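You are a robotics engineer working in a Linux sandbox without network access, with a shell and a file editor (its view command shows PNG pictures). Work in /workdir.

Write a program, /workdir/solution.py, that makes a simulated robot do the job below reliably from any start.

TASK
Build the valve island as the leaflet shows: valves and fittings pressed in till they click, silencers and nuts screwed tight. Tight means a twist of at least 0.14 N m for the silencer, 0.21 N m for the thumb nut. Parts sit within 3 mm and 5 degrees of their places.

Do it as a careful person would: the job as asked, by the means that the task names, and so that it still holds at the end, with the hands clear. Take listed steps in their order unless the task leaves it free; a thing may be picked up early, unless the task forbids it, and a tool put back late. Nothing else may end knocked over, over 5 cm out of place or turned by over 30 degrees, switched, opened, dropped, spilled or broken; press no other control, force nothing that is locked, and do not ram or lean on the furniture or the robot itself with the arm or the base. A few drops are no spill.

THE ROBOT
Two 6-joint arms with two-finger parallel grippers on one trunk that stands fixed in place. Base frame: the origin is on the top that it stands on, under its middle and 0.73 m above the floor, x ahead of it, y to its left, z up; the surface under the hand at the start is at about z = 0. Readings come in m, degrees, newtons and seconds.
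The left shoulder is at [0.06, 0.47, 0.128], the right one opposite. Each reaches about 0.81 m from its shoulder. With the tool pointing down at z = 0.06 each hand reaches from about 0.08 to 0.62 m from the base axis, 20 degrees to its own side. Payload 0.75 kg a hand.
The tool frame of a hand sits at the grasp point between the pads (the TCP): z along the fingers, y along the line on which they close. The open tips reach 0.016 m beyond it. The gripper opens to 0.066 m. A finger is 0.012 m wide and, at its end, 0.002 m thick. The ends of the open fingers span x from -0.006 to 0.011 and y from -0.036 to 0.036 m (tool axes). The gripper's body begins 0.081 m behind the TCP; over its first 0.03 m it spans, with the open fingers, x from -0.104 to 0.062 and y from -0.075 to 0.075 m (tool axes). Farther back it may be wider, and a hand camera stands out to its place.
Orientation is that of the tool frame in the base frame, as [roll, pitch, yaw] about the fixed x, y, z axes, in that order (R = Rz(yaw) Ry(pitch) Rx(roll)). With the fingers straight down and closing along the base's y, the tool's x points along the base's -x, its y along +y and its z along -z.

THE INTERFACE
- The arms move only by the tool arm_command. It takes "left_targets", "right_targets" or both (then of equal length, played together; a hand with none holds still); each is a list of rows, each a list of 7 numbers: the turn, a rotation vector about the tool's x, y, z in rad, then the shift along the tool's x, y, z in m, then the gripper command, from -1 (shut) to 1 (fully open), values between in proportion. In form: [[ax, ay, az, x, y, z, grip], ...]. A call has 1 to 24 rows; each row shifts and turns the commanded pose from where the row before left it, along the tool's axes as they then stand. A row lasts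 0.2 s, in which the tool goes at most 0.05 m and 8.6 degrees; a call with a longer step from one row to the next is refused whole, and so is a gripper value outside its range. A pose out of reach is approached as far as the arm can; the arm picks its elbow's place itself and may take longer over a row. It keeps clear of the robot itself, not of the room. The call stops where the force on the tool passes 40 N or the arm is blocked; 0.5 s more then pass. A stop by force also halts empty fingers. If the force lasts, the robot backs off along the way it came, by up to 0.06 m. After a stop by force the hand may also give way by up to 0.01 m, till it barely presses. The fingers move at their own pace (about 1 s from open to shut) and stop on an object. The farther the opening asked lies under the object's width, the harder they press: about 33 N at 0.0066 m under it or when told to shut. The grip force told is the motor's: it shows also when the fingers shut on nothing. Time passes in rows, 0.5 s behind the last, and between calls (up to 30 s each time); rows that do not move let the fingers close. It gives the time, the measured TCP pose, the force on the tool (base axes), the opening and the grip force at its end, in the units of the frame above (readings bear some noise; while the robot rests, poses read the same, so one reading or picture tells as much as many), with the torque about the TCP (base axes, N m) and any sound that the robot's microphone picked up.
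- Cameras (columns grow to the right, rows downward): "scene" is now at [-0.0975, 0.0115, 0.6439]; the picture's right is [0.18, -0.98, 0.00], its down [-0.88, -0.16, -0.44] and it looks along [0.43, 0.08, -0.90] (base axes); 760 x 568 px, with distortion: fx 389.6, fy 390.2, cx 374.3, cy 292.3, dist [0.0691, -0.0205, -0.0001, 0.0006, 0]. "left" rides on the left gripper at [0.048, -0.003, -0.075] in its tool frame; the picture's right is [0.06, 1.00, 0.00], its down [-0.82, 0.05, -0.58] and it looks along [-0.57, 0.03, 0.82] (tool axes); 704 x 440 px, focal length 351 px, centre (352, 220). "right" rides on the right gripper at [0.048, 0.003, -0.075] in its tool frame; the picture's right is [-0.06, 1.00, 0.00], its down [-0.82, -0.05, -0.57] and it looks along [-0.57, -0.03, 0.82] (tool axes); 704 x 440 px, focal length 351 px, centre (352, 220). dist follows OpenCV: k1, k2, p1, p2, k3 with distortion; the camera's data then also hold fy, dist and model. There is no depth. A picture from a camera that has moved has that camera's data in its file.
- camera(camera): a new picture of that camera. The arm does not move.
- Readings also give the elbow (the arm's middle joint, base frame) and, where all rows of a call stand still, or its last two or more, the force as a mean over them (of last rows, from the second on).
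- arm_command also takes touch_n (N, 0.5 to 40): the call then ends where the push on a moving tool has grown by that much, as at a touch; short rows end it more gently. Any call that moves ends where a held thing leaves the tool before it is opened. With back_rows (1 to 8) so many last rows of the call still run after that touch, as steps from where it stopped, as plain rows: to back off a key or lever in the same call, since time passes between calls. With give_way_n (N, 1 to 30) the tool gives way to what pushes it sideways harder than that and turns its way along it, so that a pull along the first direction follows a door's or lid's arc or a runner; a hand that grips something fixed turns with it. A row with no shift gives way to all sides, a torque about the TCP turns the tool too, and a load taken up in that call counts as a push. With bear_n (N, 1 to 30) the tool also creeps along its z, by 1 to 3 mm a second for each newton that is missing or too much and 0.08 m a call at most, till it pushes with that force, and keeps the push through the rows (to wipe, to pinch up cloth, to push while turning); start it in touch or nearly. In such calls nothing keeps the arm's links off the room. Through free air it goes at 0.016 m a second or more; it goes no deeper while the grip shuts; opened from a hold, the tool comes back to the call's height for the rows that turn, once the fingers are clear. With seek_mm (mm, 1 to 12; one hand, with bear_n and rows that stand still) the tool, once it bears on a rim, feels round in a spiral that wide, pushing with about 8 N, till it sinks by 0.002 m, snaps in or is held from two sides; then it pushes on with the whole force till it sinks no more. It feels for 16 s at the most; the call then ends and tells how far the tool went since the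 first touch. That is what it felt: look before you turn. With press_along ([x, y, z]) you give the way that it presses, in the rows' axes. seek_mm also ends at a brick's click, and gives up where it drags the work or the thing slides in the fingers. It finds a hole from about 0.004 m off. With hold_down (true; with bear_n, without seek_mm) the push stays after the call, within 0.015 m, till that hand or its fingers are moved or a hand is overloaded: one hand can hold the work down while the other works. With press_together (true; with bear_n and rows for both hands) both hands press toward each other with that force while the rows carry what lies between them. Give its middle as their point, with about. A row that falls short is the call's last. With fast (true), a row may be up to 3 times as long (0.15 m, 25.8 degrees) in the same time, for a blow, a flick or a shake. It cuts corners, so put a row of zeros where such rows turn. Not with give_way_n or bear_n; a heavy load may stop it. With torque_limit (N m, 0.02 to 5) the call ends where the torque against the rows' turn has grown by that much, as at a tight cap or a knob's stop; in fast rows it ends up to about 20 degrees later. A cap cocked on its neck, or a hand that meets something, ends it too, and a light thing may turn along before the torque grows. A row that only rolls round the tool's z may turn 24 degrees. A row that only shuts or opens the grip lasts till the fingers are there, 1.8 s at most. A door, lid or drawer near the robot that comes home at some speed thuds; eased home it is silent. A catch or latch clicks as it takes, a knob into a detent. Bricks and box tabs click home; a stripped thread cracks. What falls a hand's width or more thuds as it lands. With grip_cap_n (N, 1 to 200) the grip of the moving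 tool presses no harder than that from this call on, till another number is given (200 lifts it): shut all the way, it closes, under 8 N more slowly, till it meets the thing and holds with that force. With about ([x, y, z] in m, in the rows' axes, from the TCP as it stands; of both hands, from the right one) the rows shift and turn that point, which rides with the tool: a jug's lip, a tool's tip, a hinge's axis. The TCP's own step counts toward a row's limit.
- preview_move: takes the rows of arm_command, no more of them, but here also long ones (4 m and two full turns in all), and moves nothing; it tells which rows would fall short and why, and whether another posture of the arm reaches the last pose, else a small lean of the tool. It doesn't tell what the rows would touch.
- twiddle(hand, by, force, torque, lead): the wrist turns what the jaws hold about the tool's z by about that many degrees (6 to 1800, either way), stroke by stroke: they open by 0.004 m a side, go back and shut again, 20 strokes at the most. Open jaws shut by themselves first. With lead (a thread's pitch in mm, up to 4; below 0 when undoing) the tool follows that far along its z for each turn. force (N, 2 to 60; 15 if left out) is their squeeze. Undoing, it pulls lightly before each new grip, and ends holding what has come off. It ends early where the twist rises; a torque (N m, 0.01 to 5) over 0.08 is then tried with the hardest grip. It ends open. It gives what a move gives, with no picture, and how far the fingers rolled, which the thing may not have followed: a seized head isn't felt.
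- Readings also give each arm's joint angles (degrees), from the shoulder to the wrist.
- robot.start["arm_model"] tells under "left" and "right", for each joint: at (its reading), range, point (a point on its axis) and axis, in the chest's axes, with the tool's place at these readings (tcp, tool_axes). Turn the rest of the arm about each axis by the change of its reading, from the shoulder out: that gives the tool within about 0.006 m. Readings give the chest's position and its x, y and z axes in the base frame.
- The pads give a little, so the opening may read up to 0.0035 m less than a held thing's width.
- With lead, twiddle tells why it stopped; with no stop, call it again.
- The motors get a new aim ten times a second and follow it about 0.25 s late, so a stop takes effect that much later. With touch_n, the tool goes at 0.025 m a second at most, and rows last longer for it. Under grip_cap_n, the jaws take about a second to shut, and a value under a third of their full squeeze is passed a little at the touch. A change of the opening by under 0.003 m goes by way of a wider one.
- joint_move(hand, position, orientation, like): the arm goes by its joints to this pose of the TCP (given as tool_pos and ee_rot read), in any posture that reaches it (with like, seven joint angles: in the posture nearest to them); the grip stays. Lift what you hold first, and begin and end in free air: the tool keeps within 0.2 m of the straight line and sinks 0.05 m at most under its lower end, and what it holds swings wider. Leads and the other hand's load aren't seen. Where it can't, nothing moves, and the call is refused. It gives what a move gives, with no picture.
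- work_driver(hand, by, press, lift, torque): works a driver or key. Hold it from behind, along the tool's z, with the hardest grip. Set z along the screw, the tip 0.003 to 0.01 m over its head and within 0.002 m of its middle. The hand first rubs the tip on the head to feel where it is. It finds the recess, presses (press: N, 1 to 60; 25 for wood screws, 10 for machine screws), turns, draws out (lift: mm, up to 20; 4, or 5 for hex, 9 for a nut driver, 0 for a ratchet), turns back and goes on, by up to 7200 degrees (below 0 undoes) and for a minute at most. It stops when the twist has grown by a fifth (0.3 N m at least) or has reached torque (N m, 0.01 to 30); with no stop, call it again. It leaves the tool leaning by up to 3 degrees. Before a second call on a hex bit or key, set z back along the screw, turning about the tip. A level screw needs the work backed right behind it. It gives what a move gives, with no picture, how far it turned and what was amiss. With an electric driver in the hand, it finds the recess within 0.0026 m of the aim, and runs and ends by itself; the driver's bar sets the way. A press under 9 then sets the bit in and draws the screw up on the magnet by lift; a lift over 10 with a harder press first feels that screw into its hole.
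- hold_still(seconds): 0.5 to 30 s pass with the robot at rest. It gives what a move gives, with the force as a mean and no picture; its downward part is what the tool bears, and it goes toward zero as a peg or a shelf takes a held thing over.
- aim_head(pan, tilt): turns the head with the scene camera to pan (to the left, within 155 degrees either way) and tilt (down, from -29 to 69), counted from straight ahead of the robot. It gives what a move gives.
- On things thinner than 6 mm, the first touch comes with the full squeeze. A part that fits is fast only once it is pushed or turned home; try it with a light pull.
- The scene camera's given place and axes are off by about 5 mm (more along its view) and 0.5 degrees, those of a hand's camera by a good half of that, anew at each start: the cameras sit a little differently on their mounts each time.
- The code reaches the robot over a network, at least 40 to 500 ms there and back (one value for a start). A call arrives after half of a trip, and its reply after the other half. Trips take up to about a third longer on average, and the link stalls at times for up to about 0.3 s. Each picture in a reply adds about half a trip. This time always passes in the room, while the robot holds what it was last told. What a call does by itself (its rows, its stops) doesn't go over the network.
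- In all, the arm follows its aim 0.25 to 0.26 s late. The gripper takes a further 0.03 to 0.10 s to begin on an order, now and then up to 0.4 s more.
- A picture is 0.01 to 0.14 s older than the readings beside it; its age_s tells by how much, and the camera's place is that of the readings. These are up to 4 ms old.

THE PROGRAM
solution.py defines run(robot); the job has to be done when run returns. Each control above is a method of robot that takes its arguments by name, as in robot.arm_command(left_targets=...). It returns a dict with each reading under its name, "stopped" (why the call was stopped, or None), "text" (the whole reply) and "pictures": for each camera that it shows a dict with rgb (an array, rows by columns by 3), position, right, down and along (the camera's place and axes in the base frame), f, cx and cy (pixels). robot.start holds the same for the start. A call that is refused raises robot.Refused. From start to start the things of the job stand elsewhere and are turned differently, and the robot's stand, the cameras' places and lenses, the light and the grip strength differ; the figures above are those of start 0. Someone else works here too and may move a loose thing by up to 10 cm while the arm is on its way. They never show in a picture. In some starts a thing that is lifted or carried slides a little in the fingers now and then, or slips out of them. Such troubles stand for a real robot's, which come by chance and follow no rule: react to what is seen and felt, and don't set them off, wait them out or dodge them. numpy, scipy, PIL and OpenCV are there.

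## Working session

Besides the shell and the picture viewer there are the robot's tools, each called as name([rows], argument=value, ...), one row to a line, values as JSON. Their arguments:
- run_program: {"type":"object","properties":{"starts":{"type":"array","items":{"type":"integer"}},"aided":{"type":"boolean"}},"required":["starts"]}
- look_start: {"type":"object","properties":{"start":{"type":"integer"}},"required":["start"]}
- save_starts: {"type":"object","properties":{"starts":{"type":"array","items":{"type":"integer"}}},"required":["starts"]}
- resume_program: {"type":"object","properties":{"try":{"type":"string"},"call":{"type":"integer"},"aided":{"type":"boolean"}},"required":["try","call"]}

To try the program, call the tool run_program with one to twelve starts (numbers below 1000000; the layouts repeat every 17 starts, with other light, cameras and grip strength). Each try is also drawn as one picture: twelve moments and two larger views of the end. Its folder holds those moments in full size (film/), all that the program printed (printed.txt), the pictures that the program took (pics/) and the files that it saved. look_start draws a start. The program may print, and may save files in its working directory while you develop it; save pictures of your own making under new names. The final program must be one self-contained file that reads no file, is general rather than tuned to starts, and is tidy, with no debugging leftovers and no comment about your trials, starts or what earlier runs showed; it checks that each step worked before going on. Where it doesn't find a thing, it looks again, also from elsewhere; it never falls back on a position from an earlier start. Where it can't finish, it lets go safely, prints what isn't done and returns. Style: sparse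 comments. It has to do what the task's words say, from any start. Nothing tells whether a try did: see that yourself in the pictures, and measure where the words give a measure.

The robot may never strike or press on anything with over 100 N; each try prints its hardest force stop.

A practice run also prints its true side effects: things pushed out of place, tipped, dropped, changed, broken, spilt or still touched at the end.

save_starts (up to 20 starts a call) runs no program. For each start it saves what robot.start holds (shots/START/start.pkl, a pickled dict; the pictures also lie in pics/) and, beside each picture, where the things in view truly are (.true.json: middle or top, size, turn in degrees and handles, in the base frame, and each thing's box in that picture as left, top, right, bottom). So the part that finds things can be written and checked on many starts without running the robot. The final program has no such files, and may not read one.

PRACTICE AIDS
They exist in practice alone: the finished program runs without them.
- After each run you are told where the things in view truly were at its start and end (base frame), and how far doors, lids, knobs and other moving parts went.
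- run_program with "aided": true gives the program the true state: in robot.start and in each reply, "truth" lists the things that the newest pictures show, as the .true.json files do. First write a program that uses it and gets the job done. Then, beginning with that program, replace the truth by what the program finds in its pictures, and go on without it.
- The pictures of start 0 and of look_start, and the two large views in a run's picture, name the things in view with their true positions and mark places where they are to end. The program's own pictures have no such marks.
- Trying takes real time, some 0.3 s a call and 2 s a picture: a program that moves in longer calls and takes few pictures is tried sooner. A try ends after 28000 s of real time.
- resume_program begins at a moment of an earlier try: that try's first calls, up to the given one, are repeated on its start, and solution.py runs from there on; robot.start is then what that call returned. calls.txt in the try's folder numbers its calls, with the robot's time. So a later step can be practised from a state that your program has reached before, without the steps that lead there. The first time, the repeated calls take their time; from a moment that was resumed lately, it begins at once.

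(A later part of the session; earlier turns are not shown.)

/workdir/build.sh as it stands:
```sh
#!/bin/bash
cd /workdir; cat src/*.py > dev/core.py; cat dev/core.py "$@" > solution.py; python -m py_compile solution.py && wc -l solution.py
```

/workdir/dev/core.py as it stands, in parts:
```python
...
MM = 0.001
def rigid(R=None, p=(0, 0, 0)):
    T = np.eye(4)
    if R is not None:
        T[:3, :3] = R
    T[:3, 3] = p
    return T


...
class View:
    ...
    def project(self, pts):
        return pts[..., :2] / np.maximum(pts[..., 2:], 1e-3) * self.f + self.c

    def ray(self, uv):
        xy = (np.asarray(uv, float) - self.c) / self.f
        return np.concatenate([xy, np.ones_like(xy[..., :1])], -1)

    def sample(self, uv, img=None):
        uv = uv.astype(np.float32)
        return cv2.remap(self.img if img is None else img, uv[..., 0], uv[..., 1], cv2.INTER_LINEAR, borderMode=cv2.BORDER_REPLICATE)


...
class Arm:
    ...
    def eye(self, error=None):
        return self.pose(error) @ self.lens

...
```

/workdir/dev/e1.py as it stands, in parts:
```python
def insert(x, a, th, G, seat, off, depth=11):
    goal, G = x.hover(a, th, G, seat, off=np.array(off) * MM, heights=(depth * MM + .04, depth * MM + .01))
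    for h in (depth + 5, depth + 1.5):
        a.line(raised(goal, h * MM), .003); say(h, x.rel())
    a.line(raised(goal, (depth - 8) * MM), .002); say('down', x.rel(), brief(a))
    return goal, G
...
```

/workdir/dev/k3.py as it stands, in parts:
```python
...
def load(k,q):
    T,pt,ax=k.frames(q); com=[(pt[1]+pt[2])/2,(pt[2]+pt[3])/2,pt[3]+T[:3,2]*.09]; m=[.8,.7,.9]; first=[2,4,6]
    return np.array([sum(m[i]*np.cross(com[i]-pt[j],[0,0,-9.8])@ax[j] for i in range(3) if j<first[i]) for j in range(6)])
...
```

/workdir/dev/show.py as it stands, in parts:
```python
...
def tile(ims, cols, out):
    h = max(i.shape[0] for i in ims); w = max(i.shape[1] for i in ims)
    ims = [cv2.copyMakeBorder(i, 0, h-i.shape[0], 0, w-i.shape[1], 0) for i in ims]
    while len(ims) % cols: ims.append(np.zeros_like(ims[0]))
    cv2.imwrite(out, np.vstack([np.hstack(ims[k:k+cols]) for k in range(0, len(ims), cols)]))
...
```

View /workdir/v/a.png

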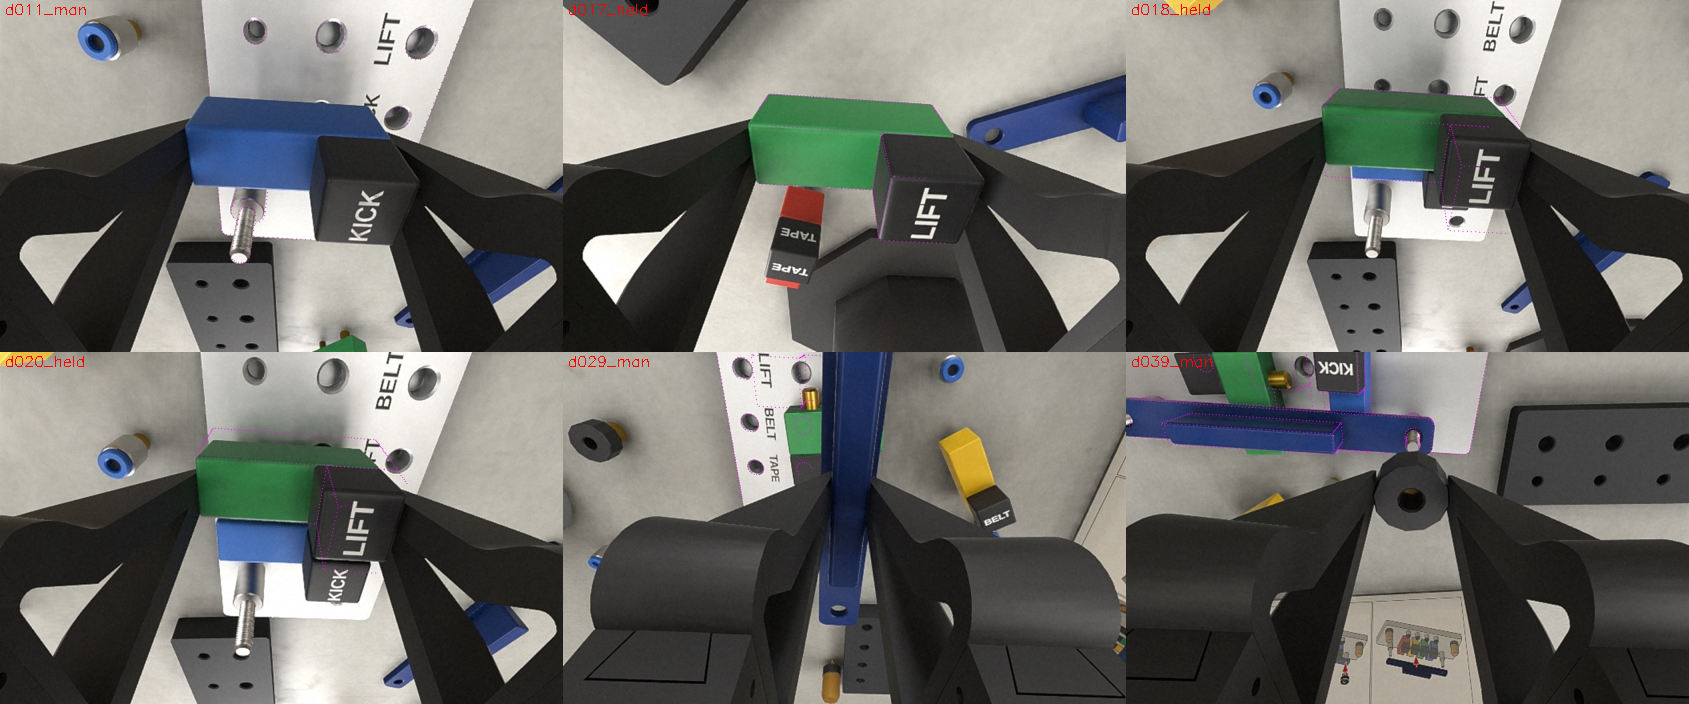

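```bash
cd /workdir; cat > src/45_survey.py <<'E'


class Overhead(View):
    """A picture turned as if its camera looked straight down on the table."""
    PIXEL, FAR, SIDE = 1.6 * MM, 0.72, 0.68

    def __init__(self, view, eye):
        self.read = rigid(np.array([[0., -1, 0], [-1, 0, 0], [0, 0, -1]]), eye[:3, 3])
        self.h, self.w = 520, 850
        self.f = np.full(2, eye[2, 3] / self.PIXEL)
        self.c = np.array([self.SIDE - eye[1, 3], self.FAR - eye[0, 3]]) / self.PIXEL
        rays = self.ray(np.stack(np.meshgrid(np.arange(self.w), np.arange(self.h)), -1)) @ self.read[:3, :3].T
        self.ground = (eye[:3, 3] + rays * eye[2, 3])[..., :2]
        uv = view.project(rays @ eye[:3, :3])
        self.seen = ((uv > 2) & (uv < [view.w - 3, view.h - 3])).all(-1)
        self.rgb = view.sample(np.clip(uv, -9, 2000), view.rgb)
        self.img = cv2.GaussianBlur(self.rgb.astype(np.float32), (0, 0), 0.7)
E
./build.sh; python - <<'E'
import sys,pickle; sys.path.insert(0,'dev')
from core import *; from show import tile
ims=[]
for s in (3,8):
    v=View(pickle.load(open(f'shots/{s}/start.pkl','rb'))['pictures']['scene']); ims.append(Overhead(v,v.read).rgb[...,::-1])
L=pickle.load(open('runs/007_start1/log.pkl','rb')); v=View(L[20]['pic']); ims.append(Overhead(v,v.read).rgb[...,::-1]); ims.append(v.rgb[:520,:,::-1])
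tile(ims,2,'v/a.png')
E
```

```text
610 solution.py
```

View /workdir/v/a.png

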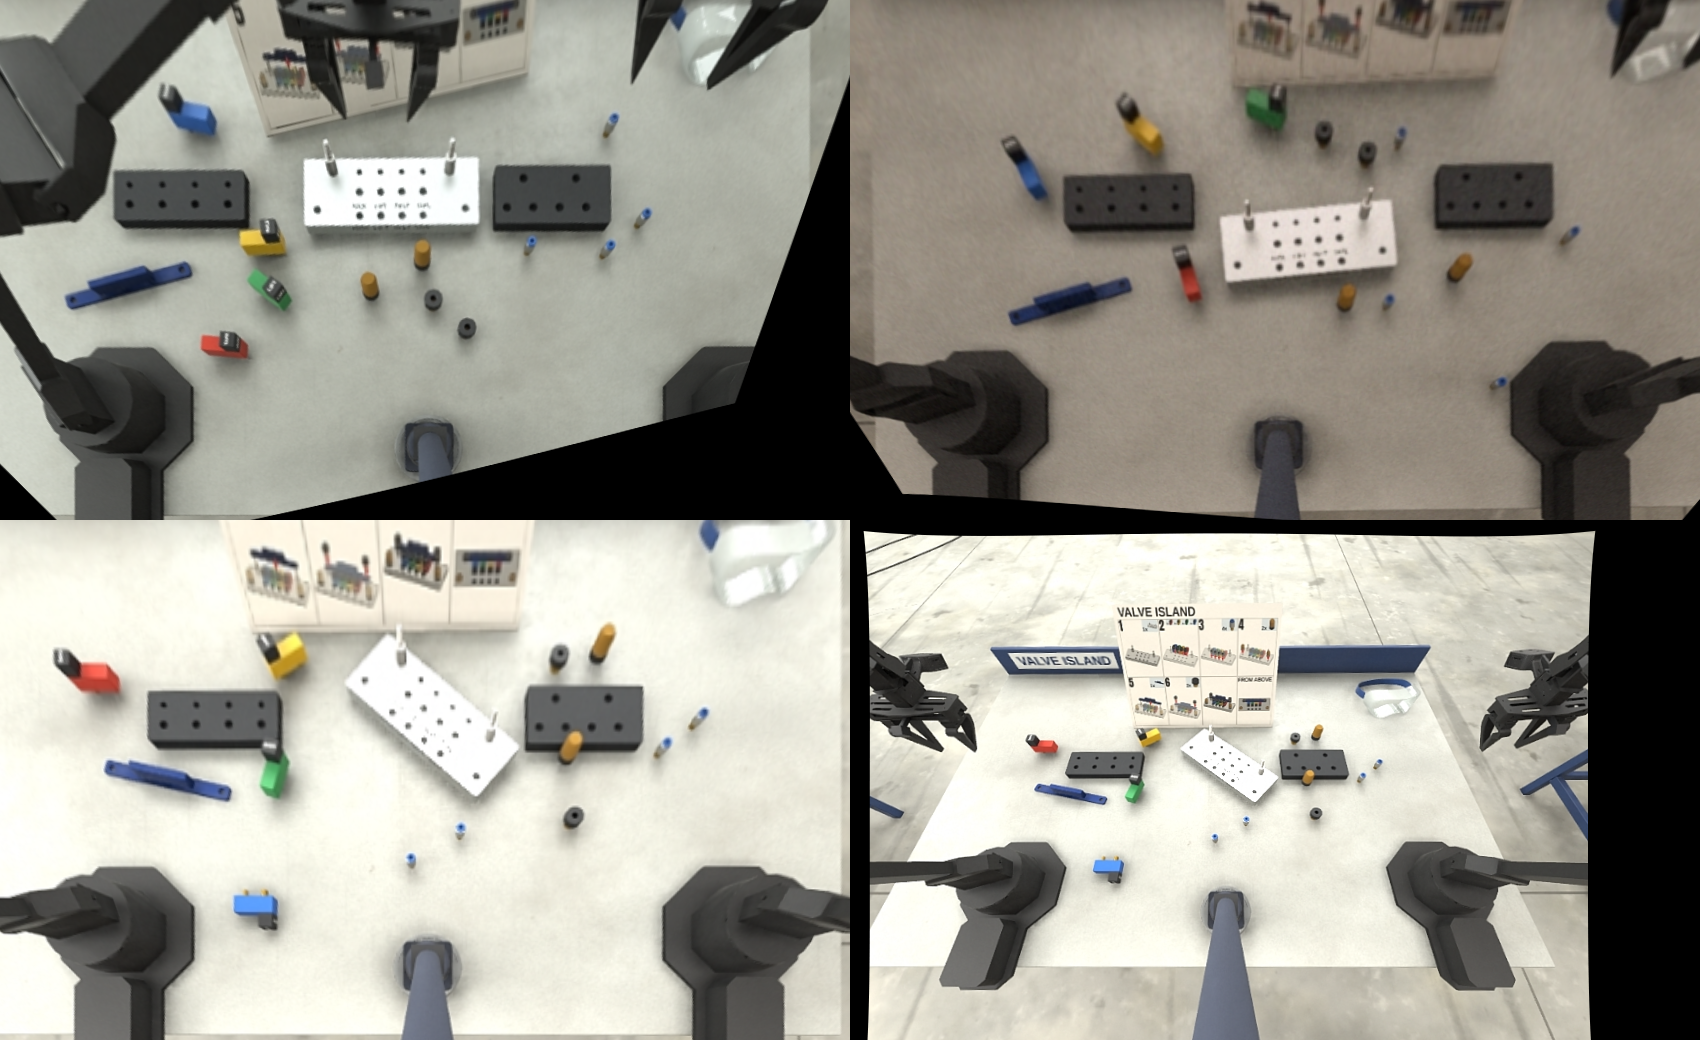

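```bash
cd /workdir && ls -la . src dev && wc -l src/*.py dev/*.py && cat build.sh && cat src/10_vision.py
```

```text
.:
total 72
drwxr-xr-x 10 agent agent  4096 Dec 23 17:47 .
drwxr-xr-x 22 root  root   4096 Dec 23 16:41 ..
drwxr-xr-x  2 agent agent  4096 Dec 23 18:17 __pycache__
-rwxr-xr-x  1 agent agent   143 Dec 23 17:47 build.sh
drwxr-xr-x  2 agent agent  4096 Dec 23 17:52 dev
drwxr-xr-x  2 agent agent  4096 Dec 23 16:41 pics
drwxr-xr-x 18 agent agent  4096 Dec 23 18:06 runs
drwxr-xr-x 19 agent agent  4096 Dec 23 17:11 shots
-rw-r--r--  1 agent agent 27487 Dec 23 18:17 solution.py
drwxr-xr-x  2 agent agent  4096 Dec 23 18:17 src
drwxr-xr-x  3 agent agent  4096 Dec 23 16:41 start0
drwxr-xr-x  2 agent agent  4096 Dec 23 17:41 v

dev:
total 636
drwxr-xr-x  2 agent agent   4096 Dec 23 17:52 .
drwxr-xr-x 10 agent agent   4096 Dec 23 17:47 ..
-rw-r--r--  1 agent agent   2402 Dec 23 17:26 armk.py
-rw-r--r--  1 agent agent   2131 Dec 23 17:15 base.py
-rw-r--r--  1 agent agent  27487 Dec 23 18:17 core.py
-rw-r--r--  1 agent agent   3517 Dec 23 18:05 e1.py
-rw-r--r--  1 agent agent   5870 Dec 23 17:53 exp.py
-rw-r--r--  1 agent agent   2357 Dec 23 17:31 f1.py
-rw-r--r--  1 agent agent   1021 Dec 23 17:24 k1.py
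-rw-r--r--  1 agent agent    545 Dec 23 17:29 k2.py
-rw-r--r--  1 agent agent   2032 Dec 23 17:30 k3.py
-rw-r--r--  1 agent agent    765 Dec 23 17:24 kin.py
-rw-r--r--  1 agent agent   1525 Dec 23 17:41 lay.py
-rw-r--r--  1 agent agent    218 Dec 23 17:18 m1.py
-rw-r--r--  1 agent agent   1268 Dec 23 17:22 m2.py
-rw-r--r--  1 agent agent   1061 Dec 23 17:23 m3.py
-rw-r--r--  1 agent agent   1293 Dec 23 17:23 m4.py
-rw-r--r--  1 agent agent   1583 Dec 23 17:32 models.py
-rw-r--r--  1 agent agent    937 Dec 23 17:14 mont.py
-rw-r--r--  1 agent agent    977 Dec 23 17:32 p1.py
-rw-r--r--  1 agent agent   1018 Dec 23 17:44 p2.py
-rw-r--r--  1 agent agent   1586 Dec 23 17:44 p3.py
-rw-r--r--  1 agent agent   1127 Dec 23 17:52 p4.py
-rw-r--r--  1 agent agent   1109 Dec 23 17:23 shapefit.py
-rw-r--r--  1 agent agent    835 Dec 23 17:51 sheet.py
-rw-r--r--  1 agent agent   1342 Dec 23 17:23 show.py
-rw-r--r--  1 agent agent 496560 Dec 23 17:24 sweep.pkl
-rw-r--r--  1 agent agent   1029 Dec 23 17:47 t1.py
-rw-r--r--  1 agent agent  10716 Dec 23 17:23 vision.py

src:
total 44
drwxr-xr-x  2 agent agent  4096 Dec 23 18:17 .
drwxr-xr-x 10 agent agent  4096 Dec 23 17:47 ..
-rw-r--r--  1 agent agent 10743 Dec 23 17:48 10_vision.py
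-rw-r--r--  1 agent agent  2329 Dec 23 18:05 20_parts.py
-rw-r--r--  1 agent agent  2768 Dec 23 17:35 30_chain.py
-rw-r--r--  1 agent agent  7310 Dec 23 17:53 35_arm.py
-rw-r--r--  1 agent agent  3460 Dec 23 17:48 40_world.py
-rw-r--r--  1 agent agent   877 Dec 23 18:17 45_survey.py
   244 src/10_vision.py
    36 src/20_parts.py
    63 src/30_chain.py
   166 src/35_arm.py
    84 src/40_world.py
    17 src/45_survey.py
    55 dev/armk.py
    45 dev/base.py
   610 dev/core.py
    58 dev/e1.py
    91 dev/exp.py
    43 dev/f1.py
    18 dev/k1.py
    11 dev/k2.py
    31 dev/k3.py
    16 dev/kin.py
    26 dev/lay.py
     4 dev/m1.py
    21 dev/m2.py
    22 dev/m3.py
    30 dev/m4.py
    23 dev/models.py
    19 dev/mont.py
    15 dev/p1.py
    18 dev/p2.py
    26 dev/p3.py
    15 dev/p4.py
    27 dev/shapefit.py
    13 dev/sheet.py
    23 dev/show.py
    17 dev/t1.py
   243 dev/vision.py
  2130 total
#!/bin/bash
cd /workdir; cat src/*.py > dev/core.py; cat dev/core.py "$@" > solution.py; python -m py_compile solution.py && wc -l solution.py
import cv2
import numpy as np
from scipy.spatial import ConvexHull
from scipy.spatial.transform import Rotation as Rot

MM = 0.001


def rigid(R=None, p=(0, 0, 0)):
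    T = np.eye(4)
    if R is not None:
        T[:3, :3] = R
    T[:3, 3] = p
    return T


def turn(axis, degrees):
    return Rot.from_euler(axis, degrees, degrees=True).as_matrix()


def inv(T):
    return rigid(T[:3, :3].T, -T[:3, :3].T @ T[:3, 3])


def apply(T, pts):
    return np.asarray(pts, float) @ T[:3, :3].T + T[:3, 3]


def rotvec(R):
    return Rot.from_matrix(R).as_rotvec()


def twist(x):
    return rigid(Rot.from_rotvec(x[:3]).as_matrix(), x[3:])


def untwist(T):
    return np.r_[rotvec(T[:3, :3]), T[:3, 3]]


def unit(v):
    return v / np.maximum(np.linalg.norm(v, axis=-1, keepdims=True), 1e-12)


class View:
    def __init__(self, pic):
        self.rgb = np.ascontiguousarray(pic['rgb'])
        self.h, self.w = self.rgb.shape[:2]
        self.f = np.array([pic['f'], pic.get('fy', pic['f'])])
        self.c = np.array([pic['cx'], pic['cy']]) - 0.5
        if pic.get('dist') is not None:
            K = np.array([[self.f[0], 0, self.c[0]], [0, self.f[1], self.c[1]], [0, 0, 1]])
            self.rgb = cv2.undistort(self.rgb, K, np.array(pic['dist'], float))
        axes = np.column_stack([pic['right'], pic['down'], pic['along']])
        self.read = rigid(Rot.from_matrix(axes).as_matrix(), pic['position'])
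        self.img = cv2.GaussianBlur(self.rgb.astype(np.float32), (0, 0), 0.7)

    def project(self, pts):
        return pts[..., :2] / np.maximum(pts[..., 2:], 1e-3) * self.f + self.c

    def ray(self, uv):
        xy = (np.asarray(uv, float) - self.c) / self.f
        return np.concatenate([xy, np.ones_like(xy[..., :1])], -1)

    def sample(self, uv, img=None):
        uv = uv.astype(np.float32)
        return cv2.remap(self.img if img is None else img, uv[..., 0], uv[..., 1], cv2.INTER_LINEAR, borderMode=cv2.BORDER_REPLICATE)


def block(x0, x1, y0, y1, z0, z1):
    return np.array([(x, y, z) for x in (x0, x1) for y in (y0, y1) for z in (z0, z1)]) * MM


def lathe(profile, x=0, y=0, sides=36):
    a = np.arange(sides) * 2 * np.pi / sides
    return np.vstack([np.c_[x + r * np.cos(a), y + r * np.sin(a), np.full(sides, z)] for r, z in profile]) * MM


class Shape:
    """Convex solids (colour, vertices) and holes (x, y, z, radius) that open upward."""

    def __init__(self, solids, holes=(), step=1.2 * MM):
        self.colours = [c for c, _ in solids] + ['hole']
        self.corners = [v for _, v in solids]
        self.holes = holes
        self.points = np.vstack(self.corners)
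        self.planes = []
        rows = []
        for k, verts in enumerate(self.corners):
            hull = ConvexHull(verts)
            self.planes.append(np.unique(hull.equations.round(7), axis=0))
            for i, tri in enumerate(hull.simplices):
                for m, j in enumerate(hull.neighbors[i]):
                    n1, n2 = hull.equations[i, :3], hull.equations[j, :3]
                    if j < i or n1 @ n2 > 0.9999:
                        continue
                    a, b = verts[np.delete(tri, m)]
                    length = np.linalg.norm(b - a)
                    n = max(1, round(length / step))
                    for s in (np.arange(n) + 0.5) / n:
                        rows.append(np.r_[a + s * (b - a), (b - a) / length, n1, n2, k, min(1, length / step)])
        for x, y, z, r in holes:
            for a in np.arange(20) * np.pi / 10:
                p = np.array([x + r * np.cos(a), y + r * np.sin(a), z]) * MM
                rows.append(np.r_[p, -np.sin(a), np.cos(a), 0, 0, 0, 1, -np.cos(a), -np.sin(a), 0, len(solids), 1])
        rows = np.array(rows)
        self.p, self.t, self.n1, self.n2 = (rows[:, i:i + 3] for i in (0, 3, 6, 9))
        self.solid, self.weight = rows[:, 12].astype(int), rows[:, 13]
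        self.crease = (self.n1 * self.n2).sum(1) < 0.6

    def hides(self, eye, pts, margin=-0.15 * MM):
        hidden = np.zeros(len(pts), bool)
        for planes in self.planes:
            a = planes[:, :3] @ eye + planes[:, 3] - margin
            b = pts @ planes[:, :3].T + planes[:, 3] - margin
            s = a / np.where(np.abs(a - b) < 1e-12, 1e-12, a - b)
            enter = np.where((a > 0) & (b <= 0), s, 0).max(1)
            leave = np.where((a <= 0) & (b > 0), s, 1).min(1)
            hidden |= (enter < leave) & ~((a > 0) & (b > 0)).any(1)
        return hidden

    def edges(self, T):
        eye = inv(T)[:3, 3]
        ray = unit(eye - self.p)
        f1, f2 = (ray * self.n1).sum(1) > 0, (ray * self.n2).sum(1) > 0
        hole = self.solid == len(self.corners)
        idx = np.flatnonzero(np.where(hole, f1, (f1 != f2) | (f1 & self.crease)))
        idx = idx[~self.hides(eye, self.p[idx])]
        return idx, (f1 != f2)[idx] | hole[idx]

    def draw(self, view, T, canvas, values=None, origin=(0, 0)):
        clouds = [apply(T, v) for v in self.corners]
        for k in np.argsort([-np.linalg.norm(c.mean(0)) for c in clouds]):
            if clouds[k][:, 2].min() > 0.005:
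                uv = np.clip(view.project(clouds[k]) - origin, -4000, 4000)
                poly = cv2.convexHull(np.round(uv * 8).astype(np.int32))
                cv2.fillConvexPoly(canvas, poly, 1 if values is None else int(values[k]), shift=3)
        return canvas


def outline(view, shape, T, blocked=None):
    idx, rim = shape.edges(T)
    cam = apply(T, shape.p[idx])
    uv = view.project(cam)
    along = view.project(apply(T, shape.p[idx] + 1e-4 * shape.t[idx])) - uv
    size = np.linalg.norm(along, axis=1) / 1e-4 * cam[:, 2] / view.f[0]
    normal = unit(along[:, ::-1] * [1, -1])
    hole = shape.solid[idx] == len(shape.corners)
    outward = np.where(hole[:, None], -shape.n2[idx], shape.n1[idx] + shape.n2[idx])
    side = view.project(apply(T, shape.p[idx] + 1e-4 * outward)) - uv
    normal *= np.where((side * normal).sum(1) < 0, -1, 1)[:, None]
    ok = (cam[:, 2] > 0.02) & (uv > 3).all(1) & (uv < [view.w - 4, view.h - 4]).all(1)
    if blocked is not None:
        ij = np.clip(np.round(uv).astype(int), 0, [view.w - 1, view.h - 1])
        ok &= blocked[ij[:, 1], ij[:, 0]] == 0
    weight = shape.weight[idx] * np.minimum(size, 1) * np.where(rim, 1, 0.5)
    return idx[ok], uv[ok], normal[ok], weight[ok], rim[ok]


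def candidates(view, shape, idx, uv, normal, rim, reach, blocked):
    s = np.arange(-reach - 3, reach + 3.01, 0.5)
    pts = uv[:, None] + s[None, :, None] * normal[:, None]
    tangent = normal[:, None, ::-1] * [1, -1]
    prof = sum(view.sample(pts + k * tangent) for k in (-1, 0, 1)) / 3
    diff = prof[:, 2:] - prof[:, :-2]
    g = np.linalg.norm(diff, axis=2) / np.sqrt(3)
    hole = shape.solid[idx] == len(shape.corners)
    g[hole] = np.maximum(diff[hole].mean(2), 0)
    mid, lo, hi = g[:, 1:-1], g[:, :-2], g[:, 2:]
    peak = (mid > lo) & (mid >= hi)
    offset = s[2:-2] + 0.25 * (lo - hi) / np.minimum(lo - 2 * mid + hi, -1e-6) * peak
    strength = peak * mid ** 2 / (mid ** 2 + 7.0 ** 2)
    if blocked is not None:
        strength *= view.sample(pts[:, 2:-2], blocked) == 0
    return offset, strength


def fit(view, shape, T, prior=None, blocked=None, reach=(8, 4, 2), centre=None):
    """Refines T (shape in camera). prior: (pose, 6x6 information in the shape's axes)."""
    T0, info = prior if prior else (T, np.diag([1.] * 3 + [100.] * 3))
    H = info
    for r in reach:
        idx, uv, normal, weight, rim = outline(view, shape, T, blocked)
        if len(idx) < 12:
            return T, 0.0, info
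        offset, strength = candidates(view, shape, idx, uv, normal, rim, r, blocked)
        p = shape.p[idx]
        for sigma in np.geomspace(r / 2, max(r / 5, 0.5), 4):
            cam = apply(T, p)
            now = ((view.project(cam) - uv) * normal).sum(1)
            like = strength * np.exp(-0.5 * ((offset - now[:, None]) / sigma) ** 2)
            total = like.sum(1)
            error = (like * offset).sum(1) / np.maximum(total, 1e-9) - now
            w = weight * total / (total + 0.15) / (sigma + 1) ** 2
            nf = normal * view.f / cam[:, 2:]
            d = np.c_[nf, -(nf * cam[:, :2]).sum(1) / cam[:, 2]] @ T[:3, :3]
            J = np.c_[np.cross(p, d), d]
            H = J.T @ (J * w[:, None]) + info
            T = T @ twist(np.linalg.solve(H, J.T @ (w * error) - info @ untwist(inv(T0) @ T)))
    near = strength * np.exp(-0.5 * ((offset - now[:, None]) / 0.9) ** 2)
    return T, float(near.max(1) @ weight / weight.sum()), H


def shifted(view, T, uv_from, uv_to, spin=0.0, scale=1.0):
    a, b = unit(view.ray(uv_from)), unit(view.ray(uv_to))
    R = Rot.from_rotvec(np.cross(a, b)).as_matrix() @ Rot.from_rotvec(a * np.radians(spin)).as_matrix()
    T = rigid(R) @ T
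    T[:3, 3] += b * np.linalg.norm(T[:3, 3]) * (scale - 1)
    return T


def search(view, shape, T, radius, blocked=None, spins=(0,), scales=(1,), keep=3):
    """Slides the shape's outline over the picture; gives the poses where it meets most edges."""
    gx, gy = (cv2.Sobel(view.img, cv2.CV_32F, *d) / 8 for d in ((1, 0), (0, 1)))
    maps = []
    for a in np.arange(8) * np.pi / 8:
        g2 = ((gx * np.float32(np.cos(a)) + gy * np.float32(np.sin(a))) ** 2).mean(2)
        across = ((gy * np.float32(np.cos(a)) - gx * np.float32(np.sin(a))) ** 2).mean(2)
        m = g2 / (g2 + 4 * across + 36)
        if blocked is not None:
            m[blocked > 0] = 0.2
        m = cv2.resize(cv2.GaussianBlur(m, (0, 0), 1.5), None, fx=0.5, fy=0.5, interpolation=cv2.INTER_AREA)
        maps.append(m)
    n = int(radius / 2)
    maps = np.pad(np.array(maps), ((0, 0), (n + 1, n + 1), (n + 1, n + 1)), constant_values=0.12)
    found = []
    idx, uv, *_ = outline(view, shape, T)
    if len(idx) < 12:
        return []
    mid = uv.mean(0)
    for spin in spins:
        for scale in scales:
            T1 = shifted(view, T, mid, mid, spin, scale)
            idx, uv, normal, weight, rim = outline(view, shape, T1)
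            pick = slice(None, None, max(1, len(idx) // 400))
            bins = np.round(np.arctan2(normal[:, 1], normal[:, 0]) * 8 / np.pi).astype(int) % 8
            score = np.zeros((2 * n + 1, 2 * n + 1), np.float32)
            for (u, v), b, w in zip(np.round(uv[pick] / 2 - 0.25).astype(int) + 1, bins[pick], weight[pick]):
                score += w * maps[b, v:v + 2 * n + 1, u:u + 2 * n + 1]
            score /= max(weight[pick].sum(), 1e-6)
            for v, u in np.argwhere((score == cv2.dilate(score, np.ones((7, 7)))) & (score > 0.8 * score.max())):
                found.append((score[v, u], mid + 2.0 * np.array([u - n, v - n]), spin, scale))
    found.sort(key=lambda f: -f[0])
    return [shifted(view, T, mid, *f[1:]) for f in found[:keep]]
```

```bash
cd /workdir && cat src/20_parts.py src/30_chain.py
```

```text
def slab(x, y, z0, z1):
    return np.vstack([lathe([(4, z0), (4, z1)], i * (x - 4), j * (y - 4), 12) for i in (-1, 1) for j in (-1, 1)])


def valve(colour):
    return Shape([(colour, block(-10.8, 10.8, -30, 30, 11, 36.8)), ('black', block(-10.7, 10.7, -30, -8.6, 36.8, 58.8)),
                  ('brass', lathe([(4.7, 0), (4.7, 11)], 0, -14.3, 16)), ('brass', lathe([(3, 0), (3, 11)], 0, 15.7, 16))])


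def fingers(gap):
    tip = [(8.73, 0, 16), (-3.25, 0, 16), (6.73, 1.65, 16), (-3.25, 1.65, 16)]
    root = [(-16.2, 3.6, -20), (13.9, 17.8, -20), (13.9, 3.6, -20), (-16.2, 17.8, -20)]
    return [(np.array(tip + root) * MM + [0, gap / 2, 0]) * [1, side, 1] for side in (-1, 1)]


STATIONS = {'kick': -48, 'lift': -16, 'belt': 16, 'tape': 48}
SHAPES = {
    'manifold': Shape([('metal', slab(132, 50, 4.5, 24))]
                      + [('metal', lathe([(7.9, 24), (7.9, 49.8)], x, 30, 20)) for x in (-88, 88)]
                      + [('metal', lathe([(3.8, 49.8), (3.8, 75), (2.8, 76)], x, 30, 16)) for x in (-88, 88)],
                      [(x, y, 24, r) for x in STATIONS.values() for y, r in ((30, 4.3), (0, 5.8), (-36, 5.8))]
                      + [(x, -26, 24, 5.9) for x in (-112, 112)], 3 * MM),
    'kick': valve('blue'), 'lift': valve('green'), 'belt': valve('yellow'), 'tape': valve('red'),
    'fitting': Shape([('brass', lathe([(4.8, 0), (4.8, 11)])), ('metal', lathe([(7.5, 11), (7.5, 25.7), (6.3, 27.2)])),
                      ('blue', lathe([(6.6, 27.2), (6.6, 31)]))], [(0, 0, 31, 2.8)]),
    'silencer': Shape([('brass', lathe([(4.3, 0), (4.3, 9.3)])), ('black', lathe([(12.8, 9.3), (12.8, 19.7)])),
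                       ('bronze', lathe([(12, 19.7), (12, 45), (9, 51)]))]),
    'rail': Shape([('navy', slab(100, 11, 0, 5.4)), ('navy', block(-44.7, 44.7, -5.6, 5.6, 5.4, 29.5))],
                  [(x, 0, 5.4, 4.8) for x in (-88, 88)], 2 * MM),
    'nut': Shape([('brass', lathe([(8.7, 0), (8.7, 15)])), ('black', lathe([(13.8, 15), (13.8, 27)]))], [(0, 0, 27, 4.5)]),
}
# The leaflet's steps: each part with its seat on the manifold (mm).
STEPS = ([(name, (x, 14.2, 13)) for name, x in STATIONS.items()] + [('fitting', (x, -36, 13)) for x in STATIONS.values()]
         + [('silencer', (x, -26, 15)) for x in (-112, 112)] + [('rail', (0, 30, 50))] + [('nut', (x, 30, 55)) for x in (-88, 88)])


class Chain:
    """Waist, shoulder, elbow and a ball wrist; the left arm's rolls count the other way."""
    USED = [0, 1, 3, 4, 5, 6]

    def __init__(self, model, chest):
        pt = np.array(model['point'])[self.USED]
        self.sign = np.array([1, 0, 0, 1, 0, 1]) * (np.sign(model['axis'][0][2]) - 1) + 1
        self.base = pt[1] + chest
        self.upper, self.fore = np.linalg.norm(pt[2] - pt[1]), np.linalg.norm(pt[4] - pt[2])
        self.hand = np.linalg.norm(np.array(model['tcp']) - pt[4])
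        q = self.angles(model['at'])
        up = pt[2] - pt[1]
        self.bend = np.arctan2(up[0] * np.cos(q[0]) + up[1] * np.sin(q[0]), up[2]) - q[1]
        self.low, self.high = np.radians(np.array(model['range'])[self.USED]).T

    def angles(self, reading):
        return np.radians(np.array(reading)[self.USED]) * self.sign

    def frames(self, q):
        def rz(a):
            return np.array([[np.cos(a), -np.sin(a), 0], [np.sin(a), np.cos(a), 0], [0, 0, 1]])

        def ry(a):
            return np.array([[np.cos(a), 0, np.sin(a)], [0, 1, 0], [-np.sin(a), 0, np.cos(a)]])

        R1 = rz(q[0])
        elbow = self.base + R1 @ ry(q[1] + self.bend)[:, 2] * self.upper
        R3 = R1 @ ry(q[1] + q[2])
        wrist = elbow + R3[:, 2] * self.fore
        R4 = R3 @ rz(q[3])
        R = R4 @ ry(q[4]) @ rz(q[5])
        axes = np.array([R1[:, 2], R1[:, 1], R1[:, 1], R3[:, 2], R4[:, 1], R[:, 2]])
        return rigid(R, wrist + R[:, 2] * self.hand), np.array([self.base] * 2 + [elbow] + [wrist] * 3), axes

    def forward(self, q):
        return self.frames(q)[0]

    def jacobian(self, q):
        T, points, axes = self.frames(q)
        return np.vstack([axes.T, np.cross(axes, T[:3, 3] - points).T])

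    def inverse(self, T):
        w = T[:3, 3] - T[:3, 2] * self.hand - self.base
        d = np.linalg.norm(w)
        c = (d * d - self.upper ** 2 - self.fore ** 2) / (2 * self.upper * self.fore)
        if abs(c) > 1:
            return None
        knee = np.arccos(c)
        lean = np.arctan2(np.hypot(w[0], w[1]), w[2]) - np.arctan2(self.fore * np.sin(knee), self.upper + self.fore * c)
        q = np.array([np.arctan2(w[1], w[0]), lean - self.bend, knee + self.bend, 0, 0, 0])
        R = self.forward(q)[:3, :3].T @ T[:3, :3]
        q[3:] = np.arctan2(R[1, 2], R[0, 2]), np.arccos(np.clip(R[2, 2], -1, 1)), np.arctan2(R[2, 1], -R[2, 0])
        return q

    def refine(self, T, q):
        for _ in range(3):
            now = self.forward(q)
            miss = np.r_[rotvec(T[:3, :3] @ now[:3, :3].T), T[:3, 3] - now[:3, 3]]
            J = self.jacobian(q) * np.array([0.2] * 3 + [1] * 3)[:, None]
            q = q + np.linalg.solve(J.T @ J + 1e-6 * np.eye(6), J.T @ (miss * ([0.2] * 3 + [1] * 3)))
        return q
```

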